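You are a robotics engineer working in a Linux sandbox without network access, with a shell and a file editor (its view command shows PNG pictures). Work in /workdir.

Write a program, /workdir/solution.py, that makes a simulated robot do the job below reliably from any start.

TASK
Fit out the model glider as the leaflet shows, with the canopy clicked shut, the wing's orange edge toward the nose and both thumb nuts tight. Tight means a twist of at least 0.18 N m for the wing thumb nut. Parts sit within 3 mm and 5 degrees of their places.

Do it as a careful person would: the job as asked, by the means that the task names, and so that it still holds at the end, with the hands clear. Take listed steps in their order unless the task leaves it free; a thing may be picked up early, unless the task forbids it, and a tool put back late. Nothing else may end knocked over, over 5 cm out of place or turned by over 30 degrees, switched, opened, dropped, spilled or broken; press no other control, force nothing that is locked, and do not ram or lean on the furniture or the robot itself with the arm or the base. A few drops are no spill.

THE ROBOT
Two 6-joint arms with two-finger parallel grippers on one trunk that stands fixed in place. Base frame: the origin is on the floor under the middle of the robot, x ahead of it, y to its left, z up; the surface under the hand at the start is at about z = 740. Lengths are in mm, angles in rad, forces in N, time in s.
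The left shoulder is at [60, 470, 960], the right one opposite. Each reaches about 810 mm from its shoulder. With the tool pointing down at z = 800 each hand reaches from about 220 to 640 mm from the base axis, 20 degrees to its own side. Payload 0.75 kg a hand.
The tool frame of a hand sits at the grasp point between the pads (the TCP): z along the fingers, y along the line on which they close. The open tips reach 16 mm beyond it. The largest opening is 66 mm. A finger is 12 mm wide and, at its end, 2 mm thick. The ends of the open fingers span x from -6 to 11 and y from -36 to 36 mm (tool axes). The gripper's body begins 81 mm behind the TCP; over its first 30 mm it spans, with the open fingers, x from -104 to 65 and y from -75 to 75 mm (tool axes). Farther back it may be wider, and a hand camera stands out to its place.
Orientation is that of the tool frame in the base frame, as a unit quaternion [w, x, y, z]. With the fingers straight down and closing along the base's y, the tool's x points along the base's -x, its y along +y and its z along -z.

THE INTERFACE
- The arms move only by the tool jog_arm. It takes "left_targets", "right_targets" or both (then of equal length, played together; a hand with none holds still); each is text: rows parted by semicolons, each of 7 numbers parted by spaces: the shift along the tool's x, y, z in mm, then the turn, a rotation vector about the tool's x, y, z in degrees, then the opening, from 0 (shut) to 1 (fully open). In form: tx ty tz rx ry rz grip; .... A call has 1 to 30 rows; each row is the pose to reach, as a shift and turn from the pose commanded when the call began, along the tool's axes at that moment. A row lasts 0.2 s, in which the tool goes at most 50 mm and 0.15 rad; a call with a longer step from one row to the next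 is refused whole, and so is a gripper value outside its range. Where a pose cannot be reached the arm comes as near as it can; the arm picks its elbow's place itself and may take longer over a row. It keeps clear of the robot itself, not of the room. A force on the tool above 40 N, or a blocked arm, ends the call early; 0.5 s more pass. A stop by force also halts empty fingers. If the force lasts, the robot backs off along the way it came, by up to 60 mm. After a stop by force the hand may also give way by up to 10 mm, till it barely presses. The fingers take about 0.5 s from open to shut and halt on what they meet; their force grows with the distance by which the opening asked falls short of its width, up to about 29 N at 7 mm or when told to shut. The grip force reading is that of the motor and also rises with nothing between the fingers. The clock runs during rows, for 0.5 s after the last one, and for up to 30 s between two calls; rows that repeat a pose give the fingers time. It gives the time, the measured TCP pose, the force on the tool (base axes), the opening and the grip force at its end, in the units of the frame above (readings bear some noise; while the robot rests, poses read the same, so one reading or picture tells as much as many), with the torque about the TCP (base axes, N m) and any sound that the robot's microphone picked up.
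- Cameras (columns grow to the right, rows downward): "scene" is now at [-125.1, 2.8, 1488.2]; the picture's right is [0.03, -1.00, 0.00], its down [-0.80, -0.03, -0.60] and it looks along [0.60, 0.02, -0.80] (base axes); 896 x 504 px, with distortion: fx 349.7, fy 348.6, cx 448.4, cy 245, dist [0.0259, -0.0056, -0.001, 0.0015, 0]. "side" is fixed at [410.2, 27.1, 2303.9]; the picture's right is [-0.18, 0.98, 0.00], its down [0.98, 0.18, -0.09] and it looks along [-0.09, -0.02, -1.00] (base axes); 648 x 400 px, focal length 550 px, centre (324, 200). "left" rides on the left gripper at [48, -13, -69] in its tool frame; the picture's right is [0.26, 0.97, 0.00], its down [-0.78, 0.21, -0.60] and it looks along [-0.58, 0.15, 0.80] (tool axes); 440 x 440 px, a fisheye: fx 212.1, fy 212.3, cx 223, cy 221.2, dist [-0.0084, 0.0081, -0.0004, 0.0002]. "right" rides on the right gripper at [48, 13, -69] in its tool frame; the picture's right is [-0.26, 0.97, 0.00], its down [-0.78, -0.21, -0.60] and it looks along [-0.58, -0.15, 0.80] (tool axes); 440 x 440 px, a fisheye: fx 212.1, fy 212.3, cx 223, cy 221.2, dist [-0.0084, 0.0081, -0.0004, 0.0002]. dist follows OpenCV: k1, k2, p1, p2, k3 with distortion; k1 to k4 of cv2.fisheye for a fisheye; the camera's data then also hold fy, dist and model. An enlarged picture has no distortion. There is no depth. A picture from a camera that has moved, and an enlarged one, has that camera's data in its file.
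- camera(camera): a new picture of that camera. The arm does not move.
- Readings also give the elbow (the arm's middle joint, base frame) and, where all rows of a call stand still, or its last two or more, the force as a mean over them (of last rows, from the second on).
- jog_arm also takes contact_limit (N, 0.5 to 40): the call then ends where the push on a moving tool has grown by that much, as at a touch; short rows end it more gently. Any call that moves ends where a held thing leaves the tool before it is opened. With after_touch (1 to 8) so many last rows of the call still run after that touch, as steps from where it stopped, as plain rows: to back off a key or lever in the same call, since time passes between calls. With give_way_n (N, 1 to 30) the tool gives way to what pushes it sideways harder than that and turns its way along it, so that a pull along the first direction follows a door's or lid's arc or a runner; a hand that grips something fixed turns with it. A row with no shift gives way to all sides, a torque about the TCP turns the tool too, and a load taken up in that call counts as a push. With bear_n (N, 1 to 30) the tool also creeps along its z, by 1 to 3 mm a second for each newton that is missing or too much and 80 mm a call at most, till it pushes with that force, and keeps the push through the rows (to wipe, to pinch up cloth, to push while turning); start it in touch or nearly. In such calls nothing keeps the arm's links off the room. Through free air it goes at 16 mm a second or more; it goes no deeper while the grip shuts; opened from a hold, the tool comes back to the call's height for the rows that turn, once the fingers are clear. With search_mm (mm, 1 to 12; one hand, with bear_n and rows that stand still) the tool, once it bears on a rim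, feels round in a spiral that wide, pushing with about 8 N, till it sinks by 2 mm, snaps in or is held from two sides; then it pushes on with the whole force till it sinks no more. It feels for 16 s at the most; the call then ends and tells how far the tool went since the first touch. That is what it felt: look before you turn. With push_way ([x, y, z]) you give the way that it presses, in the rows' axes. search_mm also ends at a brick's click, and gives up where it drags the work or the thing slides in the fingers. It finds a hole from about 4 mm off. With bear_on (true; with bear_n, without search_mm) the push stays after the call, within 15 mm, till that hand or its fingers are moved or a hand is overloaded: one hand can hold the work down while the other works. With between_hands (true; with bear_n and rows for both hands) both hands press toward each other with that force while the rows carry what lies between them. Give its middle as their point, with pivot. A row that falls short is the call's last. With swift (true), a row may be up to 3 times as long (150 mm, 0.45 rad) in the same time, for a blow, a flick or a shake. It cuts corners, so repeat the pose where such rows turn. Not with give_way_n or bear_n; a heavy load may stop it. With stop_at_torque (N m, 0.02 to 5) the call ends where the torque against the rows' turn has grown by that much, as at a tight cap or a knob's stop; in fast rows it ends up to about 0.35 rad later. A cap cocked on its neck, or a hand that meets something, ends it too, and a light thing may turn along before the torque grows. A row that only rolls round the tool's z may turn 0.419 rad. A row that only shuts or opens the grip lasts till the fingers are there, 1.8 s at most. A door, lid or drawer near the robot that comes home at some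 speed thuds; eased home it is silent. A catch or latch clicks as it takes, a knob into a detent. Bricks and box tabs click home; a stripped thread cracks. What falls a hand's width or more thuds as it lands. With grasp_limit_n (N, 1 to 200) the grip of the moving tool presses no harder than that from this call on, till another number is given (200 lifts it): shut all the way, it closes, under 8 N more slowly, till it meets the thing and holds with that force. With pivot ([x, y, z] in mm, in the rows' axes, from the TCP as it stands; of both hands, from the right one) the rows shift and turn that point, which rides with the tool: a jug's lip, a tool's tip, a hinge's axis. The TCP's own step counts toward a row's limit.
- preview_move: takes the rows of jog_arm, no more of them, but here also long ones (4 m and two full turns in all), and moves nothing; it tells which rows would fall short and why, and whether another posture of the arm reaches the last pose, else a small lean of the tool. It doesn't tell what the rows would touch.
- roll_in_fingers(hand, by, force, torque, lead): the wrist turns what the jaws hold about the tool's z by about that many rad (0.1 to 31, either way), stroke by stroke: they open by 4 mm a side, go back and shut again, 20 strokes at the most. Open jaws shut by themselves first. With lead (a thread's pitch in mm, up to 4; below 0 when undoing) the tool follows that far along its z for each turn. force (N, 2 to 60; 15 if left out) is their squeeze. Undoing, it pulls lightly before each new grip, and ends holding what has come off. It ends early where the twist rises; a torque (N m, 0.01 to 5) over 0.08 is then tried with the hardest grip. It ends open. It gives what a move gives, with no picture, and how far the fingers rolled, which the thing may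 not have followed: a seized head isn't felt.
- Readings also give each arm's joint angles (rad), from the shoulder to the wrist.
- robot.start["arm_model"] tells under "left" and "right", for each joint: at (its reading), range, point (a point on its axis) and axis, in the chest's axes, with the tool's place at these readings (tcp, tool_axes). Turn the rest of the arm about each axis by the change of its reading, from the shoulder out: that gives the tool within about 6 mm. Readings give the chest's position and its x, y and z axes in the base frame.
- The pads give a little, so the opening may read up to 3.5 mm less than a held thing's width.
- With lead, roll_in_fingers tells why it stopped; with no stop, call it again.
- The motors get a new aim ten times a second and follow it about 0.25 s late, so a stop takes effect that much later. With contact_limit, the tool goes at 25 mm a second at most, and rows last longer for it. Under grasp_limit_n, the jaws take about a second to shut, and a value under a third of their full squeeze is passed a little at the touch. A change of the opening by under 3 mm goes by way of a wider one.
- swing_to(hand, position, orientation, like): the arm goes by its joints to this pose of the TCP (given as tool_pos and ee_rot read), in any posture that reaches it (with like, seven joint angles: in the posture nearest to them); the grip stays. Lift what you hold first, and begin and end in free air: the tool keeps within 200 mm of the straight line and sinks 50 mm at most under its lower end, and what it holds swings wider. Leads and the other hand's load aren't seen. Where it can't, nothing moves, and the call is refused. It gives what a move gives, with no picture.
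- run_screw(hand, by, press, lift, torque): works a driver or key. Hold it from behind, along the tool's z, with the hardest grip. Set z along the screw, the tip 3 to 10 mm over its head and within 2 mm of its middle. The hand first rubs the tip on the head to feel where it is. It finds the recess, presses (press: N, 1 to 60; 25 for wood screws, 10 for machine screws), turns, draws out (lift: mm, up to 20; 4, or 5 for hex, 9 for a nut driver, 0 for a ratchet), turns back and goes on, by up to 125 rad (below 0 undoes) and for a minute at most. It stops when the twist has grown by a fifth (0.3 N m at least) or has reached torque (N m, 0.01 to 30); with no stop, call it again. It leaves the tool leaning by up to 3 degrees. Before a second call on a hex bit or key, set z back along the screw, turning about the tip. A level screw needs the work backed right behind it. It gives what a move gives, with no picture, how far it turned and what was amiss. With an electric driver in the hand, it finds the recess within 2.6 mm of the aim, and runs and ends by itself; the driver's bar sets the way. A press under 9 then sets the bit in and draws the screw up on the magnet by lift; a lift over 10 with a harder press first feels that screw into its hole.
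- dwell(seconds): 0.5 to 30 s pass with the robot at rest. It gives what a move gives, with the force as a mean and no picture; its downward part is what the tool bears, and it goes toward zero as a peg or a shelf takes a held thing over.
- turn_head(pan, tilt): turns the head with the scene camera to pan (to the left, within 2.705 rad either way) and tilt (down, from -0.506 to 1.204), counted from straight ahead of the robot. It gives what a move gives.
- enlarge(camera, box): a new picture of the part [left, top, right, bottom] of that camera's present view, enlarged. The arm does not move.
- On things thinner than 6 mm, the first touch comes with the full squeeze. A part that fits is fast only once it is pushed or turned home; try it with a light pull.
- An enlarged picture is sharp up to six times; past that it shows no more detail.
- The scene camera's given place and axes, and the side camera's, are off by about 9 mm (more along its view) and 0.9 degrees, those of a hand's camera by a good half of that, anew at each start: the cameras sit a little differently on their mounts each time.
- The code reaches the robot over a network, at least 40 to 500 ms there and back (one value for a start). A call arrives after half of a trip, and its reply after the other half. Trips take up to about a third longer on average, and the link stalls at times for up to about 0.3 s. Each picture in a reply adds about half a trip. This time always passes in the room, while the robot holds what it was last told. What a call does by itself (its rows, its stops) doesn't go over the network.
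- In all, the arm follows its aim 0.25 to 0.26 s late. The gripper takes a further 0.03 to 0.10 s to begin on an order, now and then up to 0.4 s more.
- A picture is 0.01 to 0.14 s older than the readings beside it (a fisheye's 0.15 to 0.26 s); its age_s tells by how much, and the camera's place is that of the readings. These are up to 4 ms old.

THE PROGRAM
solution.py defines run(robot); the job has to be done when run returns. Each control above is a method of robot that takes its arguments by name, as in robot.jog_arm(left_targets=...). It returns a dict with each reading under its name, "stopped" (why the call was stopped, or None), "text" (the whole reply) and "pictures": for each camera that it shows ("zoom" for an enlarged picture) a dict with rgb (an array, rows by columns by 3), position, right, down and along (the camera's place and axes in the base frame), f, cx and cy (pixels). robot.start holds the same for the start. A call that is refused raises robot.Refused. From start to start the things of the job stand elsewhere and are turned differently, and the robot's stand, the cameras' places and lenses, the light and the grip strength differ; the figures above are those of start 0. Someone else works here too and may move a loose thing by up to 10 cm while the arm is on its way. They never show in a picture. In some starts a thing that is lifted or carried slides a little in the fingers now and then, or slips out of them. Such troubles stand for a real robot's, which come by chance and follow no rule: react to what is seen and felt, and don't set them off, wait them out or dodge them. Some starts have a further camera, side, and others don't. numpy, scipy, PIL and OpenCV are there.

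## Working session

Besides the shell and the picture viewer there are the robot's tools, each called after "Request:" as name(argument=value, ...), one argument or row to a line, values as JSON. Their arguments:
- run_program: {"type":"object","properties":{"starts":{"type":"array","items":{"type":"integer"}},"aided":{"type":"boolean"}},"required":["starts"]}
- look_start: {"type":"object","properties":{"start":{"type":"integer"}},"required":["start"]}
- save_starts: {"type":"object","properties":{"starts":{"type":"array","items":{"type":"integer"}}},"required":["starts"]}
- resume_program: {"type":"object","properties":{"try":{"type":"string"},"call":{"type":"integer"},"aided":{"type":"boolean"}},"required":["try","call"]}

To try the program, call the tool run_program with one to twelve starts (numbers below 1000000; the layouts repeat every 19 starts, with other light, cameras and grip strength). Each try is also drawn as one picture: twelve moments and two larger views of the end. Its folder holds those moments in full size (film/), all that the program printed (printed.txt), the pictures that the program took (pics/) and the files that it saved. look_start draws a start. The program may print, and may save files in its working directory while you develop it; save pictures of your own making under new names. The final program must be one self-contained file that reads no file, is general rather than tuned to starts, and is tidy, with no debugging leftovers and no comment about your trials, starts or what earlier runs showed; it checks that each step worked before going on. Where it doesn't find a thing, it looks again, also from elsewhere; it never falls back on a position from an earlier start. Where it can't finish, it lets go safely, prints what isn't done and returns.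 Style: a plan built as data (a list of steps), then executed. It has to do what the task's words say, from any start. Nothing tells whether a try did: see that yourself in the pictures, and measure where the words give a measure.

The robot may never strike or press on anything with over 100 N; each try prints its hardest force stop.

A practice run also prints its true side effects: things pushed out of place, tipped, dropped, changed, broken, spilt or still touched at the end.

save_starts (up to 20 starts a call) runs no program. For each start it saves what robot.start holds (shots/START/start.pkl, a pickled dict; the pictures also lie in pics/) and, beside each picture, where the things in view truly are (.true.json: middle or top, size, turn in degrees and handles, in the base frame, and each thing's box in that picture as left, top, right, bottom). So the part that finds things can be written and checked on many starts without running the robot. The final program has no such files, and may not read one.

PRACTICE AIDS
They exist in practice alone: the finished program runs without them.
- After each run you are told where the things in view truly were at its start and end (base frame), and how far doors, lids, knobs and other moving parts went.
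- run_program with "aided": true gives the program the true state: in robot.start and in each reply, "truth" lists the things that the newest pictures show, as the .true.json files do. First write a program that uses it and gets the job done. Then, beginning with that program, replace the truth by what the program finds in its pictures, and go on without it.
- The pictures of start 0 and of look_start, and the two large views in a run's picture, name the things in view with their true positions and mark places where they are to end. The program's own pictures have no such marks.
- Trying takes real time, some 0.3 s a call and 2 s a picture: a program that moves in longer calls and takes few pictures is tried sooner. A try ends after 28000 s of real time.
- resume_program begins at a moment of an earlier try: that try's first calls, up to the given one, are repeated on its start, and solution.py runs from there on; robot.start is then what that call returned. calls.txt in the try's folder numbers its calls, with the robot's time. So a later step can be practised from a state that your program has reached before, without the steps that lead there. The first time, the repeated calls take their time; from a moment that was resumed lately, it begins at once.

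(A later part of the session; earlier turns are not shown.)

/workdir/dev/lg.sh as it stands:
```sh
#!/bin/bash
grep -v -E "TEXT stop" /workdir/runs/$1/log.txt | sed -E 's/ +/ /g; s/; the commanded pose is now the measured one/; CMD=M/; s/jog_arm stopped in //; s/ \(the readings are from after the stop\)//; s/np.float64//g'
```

```bash
cd /workdir; f(){ grep -v -E "creep|^ |^$|Error" | sed -E 's/see ([lr]) d \[[^]]*\] fus/see \1/; s/ T \[[^]]*\]//; s/ None//; s/ gap 2[23].[0-9]//' | cut -c1-130; }; dev/lg.sh 013_start7 | f | sed -n '79,92p;133,170p;274,307p'
```

```text
[106 182] turned tz 0.146 F [-4 -3.5 -0.7] roll -0.785 p [38.2 -12.1 98.2] gap 24.5 total 10.98
[107 185] turned tz 0.171 F [1.4 1.7 3.2] roll 0.782 p [35.1 -8.2 97.8] gap 24.5 total 12.55
[108 190] STOPPED row 12 (right hand): the torque grew by the amount asked; CMD=M
[108 190] turned tz -0.117 F [-2.6 -2.5 -1.5] roll 2.016 p [37.4 -5.1 97.7] gap 24.5 total 13.79
[109 191] step tz 0.148 F [-0.1 -0.1 0.4] roll 2.053 p [37.5 -5.1 97.6] gap 24.5
[110 193] step tz 0.147 F [1 0.4 0.4] roll 2.101 p [37.6 -5.1 97.6] gap 24.5
[111 194] step tz 0.119 F [0.8 0.2 0.2] roll 2.150 p [37.8 -5.1 97.6] gap 24.5
[112 195] step tz 0.082 F [0.6 0 0.3] roll 2.210 p [37.9 -5.1 97.6] gap 24.5
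[113 196] step tz 0.143 F [-4.2 -3.4 -1.2] roll 2.255 p [38.1 -5.1 97.6] gap 24.5
[114 198] step tz 0.182 F [-4.5 -4 -1.1] roll 2.302 p [38.2 -5.1 97.6] gap 24.5
[115 198] see r [-2.4 -3.6 -1.7] sup 0.54
[116 200] relaxed tz -0.121 F [2.2 3.4 1.1] roll 2.297 p [37.3 -5.4 97.7] gap 24.5
[117 201] grip 44.0 44.5 [37.7 -5 97.6]
[117 201] opened tz -0.059 F [2 2.1 0.4] roll 2.297 p [37.7 -5 97.6] gap 44.5
[171 328] turned tz 0.134 F [3.8 2.3 0.7] roll -0.757 p [34.4 -15.1 94.4] gap 24.4 total 34.18
[172 331] turned tz 0.156 F [11.3 9.5 -1.7] roll 0.813 p [30.3 -13.5 94.4] gap 24.4 total 35.75
[173 333] STOPPED row 3 (right hand): the torque grew by the amount asked; CMD=M
[173 333] turned tz -0.127 F [0 0.3 -0.5] roll 0.930 p [30.4 -13.2 94.3] gap 24.4 total 35.87
[174 334] step tz 0.203 F [1 0.5 -0.1] roll 0.969 p [30.4 -13 94.3] gap 24.4
[175 335] step tz 0.140 F [-1.8 -1.6 0.2] roll 1.016 p [30.4 -12.9 94.3] gap 24.4
[176 337] step tz 0.067 F [8.1 7.4 3.8] roll 1.070 p [30.4 -12.8 94.2] gap 24.4
[177 338] step tz 0.088 F [6.8 6 3.4] roll 1.121 p [30.6 -12.5 94.2] gap 24.4
[178 339] step tz 0.157 F [0.9 0.8 0.7] roll 1.169 p [30.5 -12.6 94.3] gap 24.4
[179 341] step tz 0.066 F [-2 -1.7 -0.1] roll 1.225 p [30.5 -12.4 94.3] gap 24.4
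[180 342] step tz 0.114 F [0 -0.1 -0.2] roll 1.274 p [30.7 -12.1 94.3] gap 24.2
[181 343] step tz 0.144 F [0.4 0.3 -0.3] roll 1.321 p [30.8 -12 94.3] gap 24.2
[182 345] step tz 0.155 F [0.4 0.2 0.1] roll 1.370 p [30.9 -11.9 94.3] gap 24.2
[183 346] step tz 0.178 F [-3.7 -3.6 -1] roll 1.417 p [30.8 -11.8 94.3] gap 24.2
[184 347] step tz 0.125 F [3.8 3.6 2] roll 1.473 p [31.1 -11.7 94.3] gap 24.2
[185 348] step tz 0.064 F [4.1 3.6 1.9] roll 1.524 p [31 -11.9 94.2] gap 24.2
[186 350] step tz 0.106 F [-3.3 -3.8 -1.2] roll 1.580 p [31.2 -11.5 94.3] gap 24.2
[187 351] step tz 0.090 F [3.4 3.3 1.8] roll 1.625 p [31.7 -11.1 94.2] gap 24.2
[188 352] step tz 0.078 F [3.7 4 2.4] roll 1.677 p [31.2 -11.6 94.2] gap 24.2
[189 354] step tz 0.098 F [0.4 -0.4 1.6] roll 1.730 p [31.2 -11.5 94.2] gap 24.2
[190 354] see r [-7.2 -6.4 -4.5] sup 0.66
[191 355] relaxed tz 0.023 F [2.9 3.2 2.1] roll 1.730 p [30.9 -11.6 94.3] gap 24.2
[192 357] grip 44.0 44.3 [31 -11.5 94.3]
[192 357] opened tz 0.023 F [-1.3 -1.1 -0.3] roll 1.730 p [31 -11.5 94.3] gap 44.3
[195 365] see r [-7.3 -6.8 -4.5] sup 0.7
[196 365] measure_seating nut sup 0.79 out -0.1 beside 0.2 turned 0.1
[199 370] grip 0.0 23.2 [36.6 -13.4 93.8]
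[199 370] gripped tz 0.107 F [-3 -2.9 2] roll -2.299 p [36.6 -13.4 93.8]
[200 373] STOPPED row 6 (right hand): the torque grew by the amount asked; CMD=M
[200 373] turned tz -0.098 F [-0.7 -0.5 -0.4] roll -1.703 p [35.5 -16.3 93.7] total 36.47
[201 374] step tz 0.539 F [-2.2 -4.2 -1.3] roll -1.679 p [35.7 -16.3 93.7]
[202 374] see r [-7.9 -7 -4.7] sup 0.77
[203 376] relaxed tz -0.102 F [3.3 3.4 -0.1] roll -1.681 p [35.2 -16.9 93.7]
[204 378] grip 44.0 44.3 [35.2 -17 93.7]
[204 378] opened tz 0.064 F [-0.8 -0.7 -0.5] roll -1.682 p [35.2 -17 93.7] gap 44.3
[206 380] grip 66.0 66.0 [34.2 -17.6 120.7]
[207 380] see r [-7.7 -7 -4.7] sup 0.7
[208 380] measure_seating nut sup 0.80 out -0.5 beside 0.3 turned 0.2
[345 688] grip 0.0 23.0 [-27.1 -13.1 93.1]
[345 688] gripped tz -0.106 F [-8.2 -7.9 0.4] roll -2.353 p [-27.1 -13.1 93.1]
[346 690] STOPPED row 3 (right hand): the torque grew by the amount asked; CMD=M
[346 690] turned tz -0.409 F [0.3 2.2 0.9] roll -2.128 p [-27 -13.9 93.2] total 37.89
[347 691] step tz 0.273 F [2.1 2 0.5] roll -2.107 p [-27 -14 93.2]
[348 692] step tz 0.348 F [2.7 2.7 1] roll -2.056 p [-27.1 -14.3 93.2]
[349 694] step tz 0.484 F [2.7 2.3 1.2] roll -2.009 p [-26.6 -14.4 93.1]
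[350 695] step tz 0.551 F [-3.5 -5.3 -1.5] roll -1.962 p [-26.7 -14.7 93.2]
[351 696] step tz 0.498 F [-1.8 -3.3 -0.6] roll -1.904 p [-26.7 -15 93.1]
[352 698] step tz 0.509 F [-4.2 -6.1 -1.9] roll -1.862 p [-26.8 -15.2 93.1]
[353 699] step tz 0.407 F [1.4 -0.3 0.6] roll -1.799 p [-26.4 -15.8 93.3] gap 24.0
[354 700] step tz 0.458 F [-1.9 -3.8 -1.3] roll -1.754 p [-26.2 -16.5 93.3] gap 24.1
[355 701] step tz 0.318 F [-0.1 -2.2 -0.6] roll -1.702 p [-25.9 -16.7 93.4]
[356 703] step tz 0.266 F [-1.1 -3.5 -0.5] roll -1.644 p [-25.6 -17.9 93.3]
[357 704] step tz 0.258 F [-4.3 -7.7 -1.9] roll -1.599 p [-25.5 -18.6 93.2]
[358 705] step tz 0.235 F [0.5 -1.6 0.9] roll -1.539 p [-25.2 -19.4 93.4]
[359 707] step tz 0.249 F [-4.7 -8 -2.1] roll -1.489 p [-25.7 -20.4 93.6]
[360 708] step tz 0.325 F [0.3 -2.8 0.5] roll -1.447 p [-25.6 -21.4 93.3] gap 21.8
[361 709] step tz 0.305 F [0.5 -2.3 0.4] roll -1.389 p [-25.4 -21.9 93.5] gap 21.7
[362 711] step tz 0.376 F [0 -3.7 0.5] roll -1.347 p [-25.2 -22.4 93.5] gap 21.7
[363 712] step tz 0.601 F [4.4 0.7 2] roll -1.297 p [-25.9 -22.5 93.5] gap 20.8
[364 714] step tz 0.742 F [-0.5 -2.6 0.9] roll -1.257 p [-28.7 -21 93.3] gap 20.8
[365 715] step tz 0.710 F [-0.4 -2.7 0.6] roll -1.201 p [-31.5 -19.2 93.4] gap 20.8
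[366 716] step tz 0.781 F [4.3 3.3 2.2] roll -1.155 p [-31.4 -18.3 93.4] gap 20.8
[367 718] step tz 0.744 F [-5.5 -6 -1] roll -1.105 p [-34.7 -17.4 93.6] gap 20.6
[368 719] step tz 0.710 F [-4.2 -5.5 -0.5] roll -1.047 p [-35 -17.6 93.6] gap 20.6
[369 721] step tz 0.120 F [-2.9 -4.8 4.1] roll -0.977 p [-33.9 -23.1 93.7] gap 8.4
[370 723] STOPPED row 3 (right hand): the held thing left the tool; CMD=M
[370 723] step tz 0.001 F [-2.7 -3.4 3.7] roll -0.922 p [-34.1 -21.6 93.8] gap 0.0 stopped in row 3 (right hand): the held thing l
[371 723] see r [-19.4 -12.4 -6.7] sup 0.36
[372 725] relaxed tz -0.003 F [3.2 3.7 0.4] roll -0.922 p [-34.2 -21.8 93.8] gap 0.0
[373 726] grip 44.0 43.7 [-34.3 -21.8 93.8]
[373 726] opened tz 0.009 F [1 1.1 0] roll -0.922 p [-34.3 -21.8 93.8] gap 43.7
[375 730] see r [-26.5 -8.2 -20.1] sup 0.68
```

```bash
cd /workdir; f(){ grep -v -E "creep|^ |^$|Error" | sed -E 's/see ([lr]) d \[[^]]*\] fus/see \1/; s/ T \[[^]]*\]//; s/ None//' | cut -c1-130; }; dev/lg.sh 013_start14 | f | awk '/===== nut/{p=1} p' | grep -v -E "^\[[0-9 ]*\] (grip |opened|see)" | head -60; echo ...; dev/lg.sh 013_start14 | f | grep -E "measure|STOP|TROUB" | tail -12;  dev/lg.sh 013_start1 | f | awk '/===== tighten/{p=1} /===== sensor/{p=0} p' | grep -E "measure|STOP|TROUB|strokes" | cut -c1-100
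```

```text
[37 62] ===== nut 0
[37 62] plan_route nut 4.22 right z [.13 -.02 -.99] w 25.5 stage [-50 -200 0]
[37 62] plan_route nut 1.42 right z [-.50 -.00 -.87] w 25.5 stage
[40 68] recognise nut [-147 -387 -2] 0.64 [-147.6 -387.3 -1.4] up[.69 -.05 .73]
[40 68] confirm nut True [-147.6 -387.3 -1.4] up[.69 -.05 .73] 0.72 4s
[40 68] pick_up nut False gap 65.9 [1.5 0.7 3.7] 4s
[40 68] plan_route nut 3.54 right z [-.07 .60 -.79] w 25.5 stage
[40 68] plan_route nut 2.39 right z [.17 -.16 -.97] w 25.5 stage
[43 77] confirm nut True [-147.2 -387.3 -1.9] up[.69 -.06 .72] 0.67
[48 85] pick_up nut True gap 24.5 [0.2 -0.6 -6.3]
[51 91] look [-7.3 2.6 27.5] rot [0.5 0.8 0.5] F [-9.8 -13.3 0.5]
[55 96] look [1.6 0.8 16.7] rot [1 0.9 -0.1] F [-9.1 -11.6 1.9]
[58 103] line_up [-0.2 0 17.7] rot [0.4 0.8 0.6] F [6.3 8.6 -2.6]
[61 106] look [2.3 0.8 14.3] rot [0.2 1.7 0] F [-9.3 -11.3 5.3]
[62 115] STOPPED row 3 (right hand): it sank and bears again, or is held from two sides; CMD=M
[62 115] TEXT the right tool went since the first touch: [-5.1, -3.5, -9.1]
[62 115] feel_for_mouth [-3.2 -4 5] rot [0.6 -0.4 1.2] F [3.9 5.2 7.1]
[64 115] look [0 0.3 6.1] rot [-0.7 4 2] F [3.9 5.2 7.1]
[65 118] push r 1.08 [38.1 -7.2 97.4] [0.9 1.6 0.6]
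[66 120] push r 1.0 [38.2 -7.1 97.4] [0.6 1.2 1.4]
[68 120] look [-0.2 0.3 6.3] rot [-1.1 4.8 2] F [0.6 1.2 1.4]
[69 122] push_home [-2 -1.4 6.2] rot [-1.2 5.2 1.8] F [-10.8 -13.3 2]
[74 128] measure_seating nut sup 0.76 out 4.8 beside 0.1 turned 0.3
[74 128] ===== tighten own 0
[75 137] strokes left 11 lean 30.0
[78 141] measure_seating nut sup 0.77 out 5.7 beside 0.1 turned 0.2
[85 152] gripped tz 0.130 F [8.9 -12.1 -0.7] roll -0.888 p [33.8 -5.5 98.2] gap 24.6
[86 154] turned tz 0.094 F [9.6 -10.4 -4.1] roll 0.007 p [35.3 -3.4 98.9] gap 24.6 total 0.66
[87 156] turned tz 0.165 F [-15.3 11.3 -0.5] roll 0.867 p [37.5 -1.5 98.6] gap 24.6 total 1.31
[91 161] measure_seating nut sup 0.73 out 5.7 beside 0.3 turned 0.2
[97 171] gripped tz 0.027 F [0 0.8 3] roll -0.906 p [36.7 -6.9 100.4] gap 24.3
[98 173] turned tz 0.124 F [12 -13.1 0.5] roll -0.030 p [38 -6.1 100.3] gap 23.2 total 1.97
[99 176] turned tz 0.130 F [-16.7 11.4 1.1] roll 0.838 p [37.6 -5.5 100] gap 23.2 total 2.63
[103 181] measure_seating nut sup 0.71 out 5.5 beside 0.3 turned 0.1
[109 192] gripped tz 0.030 F [5 -6 2.2] roll -0.908 p [35.3 -6.4 99.2] gap 24.2
[110 195] turned tz 0.092 F [11.2 -11 1.2] roll -0.028 p [36 -4.4 99] gap 23.0 total 3.30
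[111 198] turned tz 0.158 F [-15.6 11.3 2.3] roll 0.840 p [38.4 -4.3 99.7] gap 23.0 total 3.97
[115 203] measure_seating nut sup 0.71 out 5.0 beside 0.2 turned 0.1
[121 214] gripped tz 0.042 F [-1.3 0.2 2.4] roll -0.888 p [35.1 -6.2 96.8] gap 24.3
[122 216] turned tz 0.062 F [8 -9.8 2.1] roll -0.003 p [36.1 -4.1 96.6] gap 24.3 total 4.63
[123 219] turned tz 0.121 F [-16.8 11.9 1.4] roll 0.855 p [37 -2.1 96.4] gap 24.3 total 5.30
[127 224] measure_seating nut sup 0.77 out 5.1 beside 0.0 turned 0.3
[133 233] gripped tz -0.040 F [10.4 -11.8 0.9] roll -0.897 p [35.3 -5.7 95] gap 24.8
[134 235] turned tz 0.098 F [5.8 -6.6 -0.1] roll -0.014 p [36.5 -4.3 95.2] gap 24.6 total 5.96
[135 237] turned tz 0.135 F [-13.8 8.3 2.1] roll 0.850 p [38.4 -3.7 95.5] gap 24.6 total 6.62
[139 242] measure_seating nut sup 0.73 out 4.8 beside 0.2 turned 0.2
[143 249] gripped tz -0.006 F [-2.2 2.1 2.5] roll -0.873 p [34.5 -5.3 96.3] gap 23.0
[144 252] turned tz 0.113 F [12.7 -13.7 -0.6] roll 0.010 p [36.3 -4.2 97.1] gap 23.0 total 7.29
[145 254] turned tz 0.121 F [-14.9 10.3 -1.1] roll 0.876 p [37.1 -2.2 96.6] gap 23.0 total 7.95
[149 259] measure_seating nut sup 0.78 out 4.6 beside 0.1 turned 0.3
[155 269] gripped tz 0.003 F [-3.2 2.6 2.1] roll -0.881 p [37.3 -5.9 98.9] gap 24.3
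[156 274] turned tz 0.093 F [-2.5 -0.1 -4] roll -0.000 p [37.8 -5.9 99.5] gap 24.3 total 8.61
[157 276] turned tz 0.115 F [-17.8 11.9 1.4] roll 0.862 p [37.4 -5.4 99.1] gap 24.2 total 9.27
[161 281] measure_seating nut sup 0.74 out 4.4 beside 0.2 turned 0.2
[166 289] gripped tz 0.007 F [3.1 -3.1 2.2] roll -0.894 p [34.9 -5.6 97.1] gap 24.8
[167 292] turned tz 0.092 F [7.9 -9.9 -0.3] roll -0.005 p [36.6 -4 97.6] gap 24.8 total 9.93
[168 294] turned tz 0.159 F [-15.7 11.4 1.8] roll 0.855 p [37.9 -2.9 97.2] gap 24.8 total 10.59
[172 300] measure_seating nut sup 0.74 out 4.2 beside 0.2 turned 0.2
[176 307] gripped tz -0.071 F [-2.1 1.1 2.1] roll -0.894 p [33.9 -4.7 97.6] gap 23.2
[177 309] turned tz 0.108 F [9.5 -10.7 -0.1] roll -0.003 p [35 -1.2 97.5] gap 23.0 total 11.26
...
[139 242] measure_seating nut sup 0.73 out 4.8 beside 0.2 turned 0.2
[149 259] measure_seating nut sup 0.78 out 4.6 beside 0.1 turned 0.3
[161 281] measure_seating nut sup 0.74 out 4.4 beside 0.2 turned 0.2
[172 300] measure_seating nut sup 0.74 out 4.2 beside 0.2 turned 0.2
[182 317] measure_seating nut sup 0.71 out 3.8 beside 0.2 turned 0.1
[194 337] measure_seating nut sup 0.70 out 3.7 beside 0.2 turned 0.1
[203 353] measure_seating nut sup 0.77 out 3.7 beside 0.0 turned 0.3
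[215 374] measure_seating nut sup 0.77 out 3.4 beside 0.1 turned 0.3
[227 395] measure_seating nut sup 0.76 out 2.7 beside 0.1 turned 0.3
[239 416] measure_seating nut sup 0.71 out 2.8 beside 0.2 turned 0.1
[247 430] measure_seating nut sup 0.76 out 2.7 beside 0.0 turned 0.3
[259 452] measure_seating nut sup 0.72 out 2.2 beside 0.3 turned 0.1
[73 130] strokes right 15 lean 12.0
[76 139] measure_seating nut sup 0.82 out 5.5 beside 0.4 turned 0.1
[89 166] measure_seating nut sup 0.83 out 5.4 beside 0.1 turned 0.0
[101 190] measure_seating nut sup 0.83 out 5.1 beside 0.1 turned 0.1
[113 212] measure_seating nut sup 0.83 out 4.8 beside 0.2 turned 0.1
[122 231] measure_seating nut sup 0.83 out 4.2 beside 0.3 turned 0.1
[132 250] measure_seating nut sup 0.82 out 4.1 beside 0.3 turned 0.1
[143 272] measure_seating nut sup 0.83 out 3.9 beside 0.2 turned 0.1
[152 292] measure_seating nut sup 0.83 out 3.5 beside 0.2 turned 0.2
[163 313] measure_seating nut sup 0.83 out 3.0 beside 0.3 turned 0.1
[175 336] measure_seating nut sup 0.83 out 3.0 beside 0.3 turned 0.1
[183 354] measure_seating nut sup 0.82 out 2.9 beside 0.2 turned 0.0
[195 376] measure_seating nut sup 0.82 out 2.6 beside 0.2 turned 0.1
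[207 399] measure_seating nut sup 0.83 out 2.1 beside 0.2 turned 0.2
[219 423] measure_seating nut sup 0.83 out 1.8 beside 0.1 turned 0.1
[227 441] measure_seating nut sup 0.81 out 0.8 beside 0.2 turned 0.3
[239 463] measure_seating nut sup 0.82 out 0.9 beside 0.1 turned 0.1
[253 490] measure_seating nut sup 0.81 out 0.4 beside 0.2 turned 0.3
```

```bash
cd /workdir && ls && ls src dev w && wc -l src/*.py dev/*.py
```

```text
dev
pics
runs
shots
solution.py
src
start0
w
dev:
ba.py
base.py
build.py
draw.py
e1.py
e2.py
e3.py
e4.py
e5.py
e6.py
e7.py
e8.py
e9.py
fing.py
geo.py
harness.py
kin0.py
ld.py
lg.sh
lib.py
mock.py
mont.py
par0.py
plot.py
replay.py
t1.py
t2.py
vis0.py
wrap.py
wrap_old.py

src:
a_geometry.py
b_models.py
c_vision.py
d_arm.py
e_parts.py
f_world.py
h_routes.py
i_finding.py
j_skills.py
k_nuts.py
l_plan.py

w:
a1.py
a2.py
all.png
an1.py
an2.py
an3.py
an4.py
an5.py
an6.py
an7.py
an8.py
b2.py
b3.py
ba.pkl
ba2.pkl
ba3.pkl
c1.py
cams.pkl
ch.py
chain.py
f1.py
f2.py
h1.py
j1.py
j2.py
j3.py
j4.py
j5.py
j6.py
k1.py
m.png
m2.png
m_hover.png
m_survey.png
o1.txt
o2.txt
p1.py
p2.py
q1.py
q2.py
r1.py
r2.py
r3.py
r4.py
room.py
src_old
   220 src/a_geometry.py
   114 src/b_models.py
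   315 src/c_vision.py
   303 src/d_arm.py
   186 src/e_parts.py
   178 src/f_world.py
   144 src/h_routes.py
   257 src/i_finding.py
   327 src/j_skills.py
    40 src/k_nuts.py
    68 src/l_plan.py
    53 dev/ba.py
    36 dev/base.py
     4 dev/build.py
    11 dev/draw.py
    34 dev/e1.py
    34 dev/e2.py
    28 dev/e3.py
    57 dev/e4.py
    88 dev/e5.py
    21 dev/e6.py
    73 dev/e7.py
    17 dev/e8.py
    60 dev/e9.py
    56 dev/fing.py
    39 dev/geo.py
    62 dev/harness.py
    47 dev/kin0.py
     8 dev/ld.py
     8 dev/lib.py
    58 dev/mock.py
    13 dev/mont.py
    56 dev/par0.py
     9 dev/plot.py
    24 dev/replay.py
    17 dev/t1.py
    15 dev/t2.py
    13 dev/vis0.py
    81 dev/wrap.py
    44 dev/wrap_old.py
  3218 total
```

```bash
cd /workdir && cat src/a_geometry.py src/b_models.py
```

```text
"""Fits out the model glider as the leaflet shows.

The kit, its parts and the grippers are described as convex solids. Fitting their edges to the
pictures tells where the parts lie, how they sit in the fingers and where the hands truly are.
Lengths are in mm. The kit frame has its origin in the middle of the board's top, x away from the
robot, y toward the glider's nose and z up.
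"""
import itertools
import re
from collections import namedtuple

import cv2
import numpy as np
from scipy.linalg import block_diag
from scipy.spatial import ConvexHull, KDTree
from scipy.spatial.transform import Rotation

X, Y, Z = np.eye(3)
DEG = np.pi / 180


# ---------------------------------------------------------------- rigid motions

def skew(v):
    return np.array([[0, -v[2], v[1]], [v[2], 0, -v[0]], [-v[1], v[0], 0.0]])


def rotation(vector):
    return cv2.Rodrigues(np.asarray(vector, float))[0]


def rotvec(R):
    return Rotation.from_matrix(R[:3, :3]).as_rotvec()


def pose(R=None, p=(0, 0, 0)):
    T = np.eye(4)
    if R is not None:
        T[:3, :3] = R[:3, :3]
    T[:3, 3] = p
    return T


def shift(*p):
    return pose(None, np.ravel(p))


def turn(axis, angle):
    return pose(rotation(np.asarray(axis, float) * angle))


def inverse(T):
    return pose(T[:3, :3].T, -T[:3, :3].T @ T[:3, 3])


def apply(T, points):
    return np.asarray(points, float) @ T[:3, :3].T + T[:3, 3]


def nudge(T, twist):
    """T shifted by twist[:3] and turned about its own origin by twist[3:], in the outer axes."""
    return pose(rotation(twist[3:]) @ T[:3, :3], T[:3, 3] + twist[:3])


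def twist_between(A, B):
    """The twist that nudges A onto B."""
    return np.r_[B[:3, 3] - A[:3, 3], rotvec(B[:3, :3] @ A[:3, :3].T)]


def raised(T, by):
    return shift(0, 0, by) @ T


def unit(v):
    return v / np.maximum(np.linalg.norm(v, axis=-1, keepdims=True), 1e-12)


def angle_between(a, b):
    return float(np.arccos(np.clip(unit(a) @ unit(b), -1, 1)))


def swing_onto(a, b):
    """The least rotation that takes direction a to direction b."""
    axis = np.cross(a, b)
    if np.linalg.norm(axis) < 1e-9:
        axis = np.cross(a, np.eye(3)[np.argmin(np.abs(a))])
    return rotation(unit(axis) * angle_between(a, b))


def wrap(angle, period=2 * np.pi):
    return (angle + period / 2) % period - period / 2


# ---------------------------------------------------------------- solids

def rounded(corners, radius, steps=3):
    """Outline of a convex polygon (anticlockwise) with its corners rounded."""
    corners = np.asarray(corners, float)
    radii = np.broadcast_to(radius, len(corners))
    outline = []
    for before, here, after, r in zip(np.roll(corners, 1, 0), corners, np.roll(corners, -1, 0), radii):
        a, b = unit(here - before), unit(after - here)
        start = np.arctan2(-a[0], a[1])
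        bend = wrap(np.arctan2(-b[0], b[1]) - start)
        centre = here + unit(b - a) * r / np.cos(bend / 2)
        angles = start + bend * np.linspace(0, 1, steps + 1 if r else 1)
        outline += list(centre + r * np.c_[np.cos(angles), np.sin(angles)])
    return np.array(outline)


def inset(outline, by):
    a = unit(outline - np.roll(outline, 1, 0))
    b = np.roll(a, -1, 0)
    inward = np.c_[-(a + b)[:, 1], (a + b)[:, 0]] / (1 + (a * b).sum(1, keepdims=True))
    return outline + by * inward


def slab(outline, z0, z1, below=0.0, above=0.0):
    """Corners of a prism whose lower and upper edges are rounded."""
    def levels(z, r, inward):
        angles = np.array([0, 0.5, 1] if r else [0]) * np.pi / 2
        return [(z + inward * r * (1 - np.sin(t)), r * (1 - np.cos(t))) for t in angles]
    outline = np.asarray(outline, float)
    return np.vstack([np.c_[inset(outline, by), np.full(len(outline), z)]
                      for z, by in levels(z0, below, 1) + levels(z1, above, -1)])


def rectangle(x0, x1, y0, y1):
    return np.array([(x0, y0), (x1, y0), (x1, y1), (x0, y1)], float)


def box(x0, x1, y0, y1, z0, z1, radius=0.0):
    if not radius:
        return slab(rectangle(x0, x1, y0, y1), z0, z1)
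    return slab(rounded(rectangle(x0, x1, y0, y1), radius * 1.01, 2), z0, z1, radius, radius)


def lathe(profile, at=(0, 0, 0), axis=Z, sides=20):
    """Corners of a convex body of revolution, from (height, radius) pairs."""
    angles = np.arange(sides) * 2 * np.pi / sides
    points = np.vstack([np.c_[r * np.cos(angles), r * np.sin(angles), np.full(sides, h)] for h, r in profile])
    return points @ swing_onto(Z, axis).T + at


def disc(at, radius):
    return lathe([(-0.3, radius), (0.05, radius)], at, sides=16)


class Solid:
    """A convex solid of one material."""

    def __init__(self, material, corners):
        self.material = material
        self.corners = np.asarray(corners, float)
        self.hull = ConvexHull(self.corners)
        self.planes = self.hull.equations[np.unique(self.hull.equations.round(4) + 0.0, axis=0, return_index=True)[1]]
        self.middle = (self.corners.min(0) + self.corners.max(0)) / 2
        self.radius = np.linalg.norm(self.corners - self.middle, axis=1).max()

    def top(self, T, x, y):
        """The solid's height over points of the level plane when it is at a pose; very low beside it."""
        planes = self.planes @ inverse(T)
        rise = np.where(np.abs(planes[:, 2]) < 1e-4, 1e-4, planes[:, 2])
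        level = -(x[..., None] * planes[:, 0] + y[..., None] * planes[:, 1] + planes[:, 3]) / rise
        top, bottom = level[..., rise > 0].min(-1), level[..., rise < 0].max(-1)
        return np.where(top >= bottom, top, -1e3)

    def edges(self):
        """Yields both ends of each edge and the normals of the faces beside it."""
        normals = self.hull.equations[:, :3]
        for face, (ends, others) in enumerate(zip(self.hull.simplices, self.hull.neighbors)):
            for k, other in enumerate(others):
                if face < other and normals[face] @ normals[other] < 0.99999:
                    yield ends[k - 1], ends[k - 2], normals[face], normals[other]


class Shape:
    """A rigid set of solids, with its edges cut into short pieces. In truth they are rounded by the fillet."""

    def __init__(self, *solids, fillet=0.0):
        self.fillet = fillet
        self.solids = [Solid(material, corners) for material, corners in solids]
        self.corners = np.vstack([s.corners for s in self.solids])
        self.middles = np.array([s.middle for s in self.solids])
        self.radii = np.array([s.radius for s in self.solids])
        pieces, normals, first = [], [], 0
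        for number, solid in enumerate(self.solids):
            for i, j, one, other in solid.edges():
                count = int(np.linalg.norm(solid.corners[i] - solid.corners[j]) / 15) + 1
                for k in range(count):
                    pieces.append((number, first + i, first + j, k / count, (k + 1) / count))
                    normals.append((one, other))
            first += len(solid.corners)
        pieces = np.array(pieces)
        self.edge_solid = pieces[:, 0].astype(int)
        self.edge_ends = pieces[:, 1:3].astype(int)
        self.edge_span = pieces[:, 3:]
        self.edge_normals = np.array(normals)
        self.edge_sharp = (self.edge_normals[:, 0] * self.edge_normals[:, 1]).sum(1) < np.cos(55 * DEG)

    def along_edges(self, pieces, fraction):
        a, b = self.corners[self.edge_ends[pieces].T]
        low, high = self.edge_span[pieces].T
        return a + (b - a) * (low + (high - low) * fraction)[:, None]

    def depth_inside(self, points, margin):
        """How deep the deepest of the points lies in the shape grown by margin."""
        deepest = 0.0
        near = np.linalg.norm(points[:, None] - self.middles, axis=2) < self.radii + margin
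        for k in np.flatnonzero(near.any(0)):
            planes = self.solids[k].planes
            deepest = max(deepest, margin - (points[near[:, k]] @ planes[:, :3].T + planes[:, 3]).max(1).min())
        return deepest


class Body:
    """A shape at a pose. Bodies that are only masks hide others and are not fitted themselves."""

    def __init__(self, shape, T, mask=False):
        self.shape, self.T, self.mask = shape, T, mask
# ---------------------------------------------------------------- the kit and the hands

COLOURS = dict(wood=(200, 160, 100), table=(150, 143, 136), white=(220, 215, 205), grey=(70, 70, 70),
               black=(35, 33, 32), hole=(25, 22, 20), finger=(22, 20, 18), orange=(205, 90, 30),
               red=(170, 35, 30), blue=(55, 85, 160), green=(50, 120, 65), gold=(200, 165, 75), steel=(128, 124, 116))
FISHEYE_FIELD = 1.06
TABLE_HEIGHT = 740
BOARD_HALF = np.array([135, 430])
BOARD_THICKNESS = 12

TABLE = Shape(("table", box(-400, 400, -700, 700, -40, -BOARD_THICKNESS - 0.01)))
BOARD = Shape(
    ("wood", box(-135, 135, -429.5, 429.5, -BOARD_THICKNESS, 0, 1.5)),
    *[("black", box(-128, -72, y - 5, y + 5, 0, 10, 1)) for y in (-110, 110)],
    *[("black", box(x - 5, x + 5, -295, -245, 0, 10, 1)) for x in (0, 80)],
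    ("grey", box(-110, -70, -410, -310, 0, 10)),
    *[("hole", disc((-90, y, 10), 5.1)) for y in (-390, -330)],
    ("black", box(75, 105, 310, 322, 0, 50, 1.5)),
    ("steel", lathe([(322, 5.5), (344, 5.5)], (90, 0, 34), Y, 12)))

# The platform that the robot stands on, in the base frame.
PLATFORM = Shape(("grey", box(-400, 174, -600, 600, TABLE_HEIGHT, 835)))

DECK = 75
AXIS = 57.7


def below_deck(corners):
    return np.minimum(corners, (np.inf, np.inf, DECK - 0.3))


FUSELAGE = Shape(
    ("grey", box(-45, 45, -70, 110, 0, 14, 1.5)),
    ("black", box(-6, 6, -5, 50, 14, 40, 1)),
    ("white", below_deck(lathe([(-30, 23.8), (153.5, 23.8), (172, 16.1)], (0, 0, AXIS), Y, 32))),
    ("white", below_deck(np.vstack([lathe([(-30, 23)], (0, 0, AXIS), Y), lathe([(-84, 10)], (0, 0, 63), Y)]))),
    ("white", np.vstack([lathe([(-84, 10)], (0, 0, 63), Y), lathe([(-180, 8)], (0, 0, 64), Y)])),
    ("steel", lathe([(172, 6), (195, 6), (196, 5)], (0, 0, AXIS), Y)),
    ("white", box(-21.5, 21.5, 30, 152, DECK - 8, DECK - 0.2)),
    *[("white", box(x, x + 3, 41, 148, DECK - 0.2, 82.8)) for x in (-16.5, 13.5)],
    *[("white", box(-13.5, 13.5, y, y + 3, DECK - 0.2, 82.8)) for y in (41, 73, 117, 145)],
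    ("white", box(-46, 46, -34, 24, 69, DECK, 1.5)),
    *[("steel", lathe([(DECK, 3), (98, 3), (99, 2)], (x, -5, 0), sides=12)) for x in (-30, 30)],
    ("white", box(-14, 14, -178, -128, 68, DECK, 1.5)),
    *[("steel", lathe([(DECK, 2.5), (94, 2.5), (95, 1.5)], (0, y, 0), sides=12)) for y in (-165, -141)])

WING = Shape(
    ("white", slab(rounded([(-60, -28.2), (60, -28.2), (180, -12.3), (180, 28), (-180, 28), (-180, -12.3)],
                           [0, 0, 11.6, 18.8, 18.8, 11.6]), 0, 9, 2.9, 2.9)),
    ("orange", box(-157.5, 157.5, 19, 28.3, -0.3, 9.3, 2)),
    *[("orange", box(x, x + 24, -15, 21, 8, 9.2)) for x in (-132, 108)],
    *[("hole", disc((x, 0, 9), 3.3)) for x in (-30, 30)],
    *[("hole", disc((x, 8, 9), 4.2)) for x in (-152, 152)])
TAILPLANE = Shape(
    ("white", slab(rounded(rectangle(-65, 65, -23, 23), 11.6), 0, 8, 2.4, 2.4)),
    *[("hole", disc((0, y, z), 2.6)) for y in (-12, 12) for z in (0.25, 8)])
FIN = Shape(
    ("orange", box(-6.4, 6.4, -23, 23, 0, 13.5)),
    ("orange", slab(rounded([(-23, 12.5), (23, 12.5), (-6, 75), (-30, 75)], [0, 0, 3.6, 3.6]),
                    -3.2, 3.2, 1.5, 1.5)[:, [2, 0, 1]]))
NOSE = Shape(
    ("orange", lathe([(0, 16.1), (16.4, 16.1), (26, 15.3), (36, 12.9), (45, 8.6), (51.4, 2.8)], sides=24)),
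    ("hole", disc((0, 0, 0.25), 6.3)))
CANOPY = Shape(("black", slab(rounded(rectangle(-20, 20, -57, 57), 8.5), 0, 32, 0, 7)))
NUT = Shape(
    ("red", lathe([(5, 12.9), (15, 12.9)], sides=24)),
    ("red", lathe([(0, 7), (5, 7)], sides=12)),
    *[("hole", disc((0, 0, z), 3.2)) for z in (0.25, 15)])
SENSOR = Shape(
    ("steel", lathe([(0, 3), (1, 4), (8, 4)], sides=12)),
    ("steel", lathe([(8, 9.8), (20, 9.8)], sides=6)),
    ("steel", lathe([(20, 8), (29, 8), (30, 7)], sides=16)),
    ("green", lathe([(22, 8.15), (27.5, 8.15)], sides=16)),
    ("brass", lathe([(30, 3), (36, 3)], sides=12)))


def block(material, length):
    return Shape((material, box(-13, 13, -length / 2, length / 2, 0, 24)), fillet=1.1)


# A hand's pose is that of the point midway between its fingertips, with the tool's axes.
TIP = shift(3.6, 0, 15)


def frustum(near, far):
    """Corners between two cross-sections of a finger, each as (x0, x1, y0, y1, z) in the tool frame."""
    return np.array([(x, y, s[4]) for s in (near, far) for x in s[:2] for y in s[2:4]]) - TIP[:3, 3]


FINGER = frustum((-1.3, 8.6, 0, 1.6, 16), (-20.4, 18.5, 5.2, 24, -35))
KNUCKLE = frustum((-20.5, 18.6, 5.1, 24.1, -34), (-30, 32, 6, 29, -48)), frustum((-30, 32, 6, 29, -48), (-27, 27, 7, 29, -81))


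def finger_pair(gap, *solids):
    return Shape(*[("finger", (corners + (0, gap / 2, 0)) * (1, side, 1)) for corners in solids for side in (-1, 1)])


def skin(corners, spacing):
    """Points on the surface of a solid with eight corners that are ordered like those of a frustum."""
    c = np.reshape(corners, (2, 2, 2, 3))
    counts = [int(np.linalg.norm(np.diff(c, axis=k), axis=-1).max() / spacing) + 2 for k in range(3)]
    grid = np.stack(np.meshgrid(*[np.linspace(0, 1, n) for n in counts], indexing="ij"), -1).reshape(-1, 3)
    a, b, d = (np.c_[1 - t, t] for t in grid[((grid == 0) | (grid == 1)).any(1)].T)
    return np.einsum("ni,nj,nk,ijkc->nc", a, b, d, c)


FINGER_SKIN = skin(frustum((-1.3, 8.6, 0, 1.6, 16), (-8.8, 12.5, 2, 10.4, -4)), 5)
SHANK_SKIN = np.vstack([skin(frustum((-8.8, 12.5, 2, 10.4, -4), (-20.4, 18.5, 5.2, 24, -35)), 10),
                        skin(KNUCKLE[1], 14)])
BODY_SKIN = np.vstack([skin(frustum((-30, 30, -75, 75, -79), (-38, 38, -75, 75, -115)), 20),
                       skin(frustum((44, 67, -24, 24, -66), (44, 69, -24, 24, -92)), 20),
                       skin(frustum((-108, -68, -23, 23, -96), (-122, -40, -23, 23, -145)), 20),
                       skin(frustum((-45, 35, -35, 35, -130), (-45, 45, -40, 40, -235)), 30)])
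BACKDROP = Shape(("table", box(-900, 900, -900, 900, 150, 160)))
```

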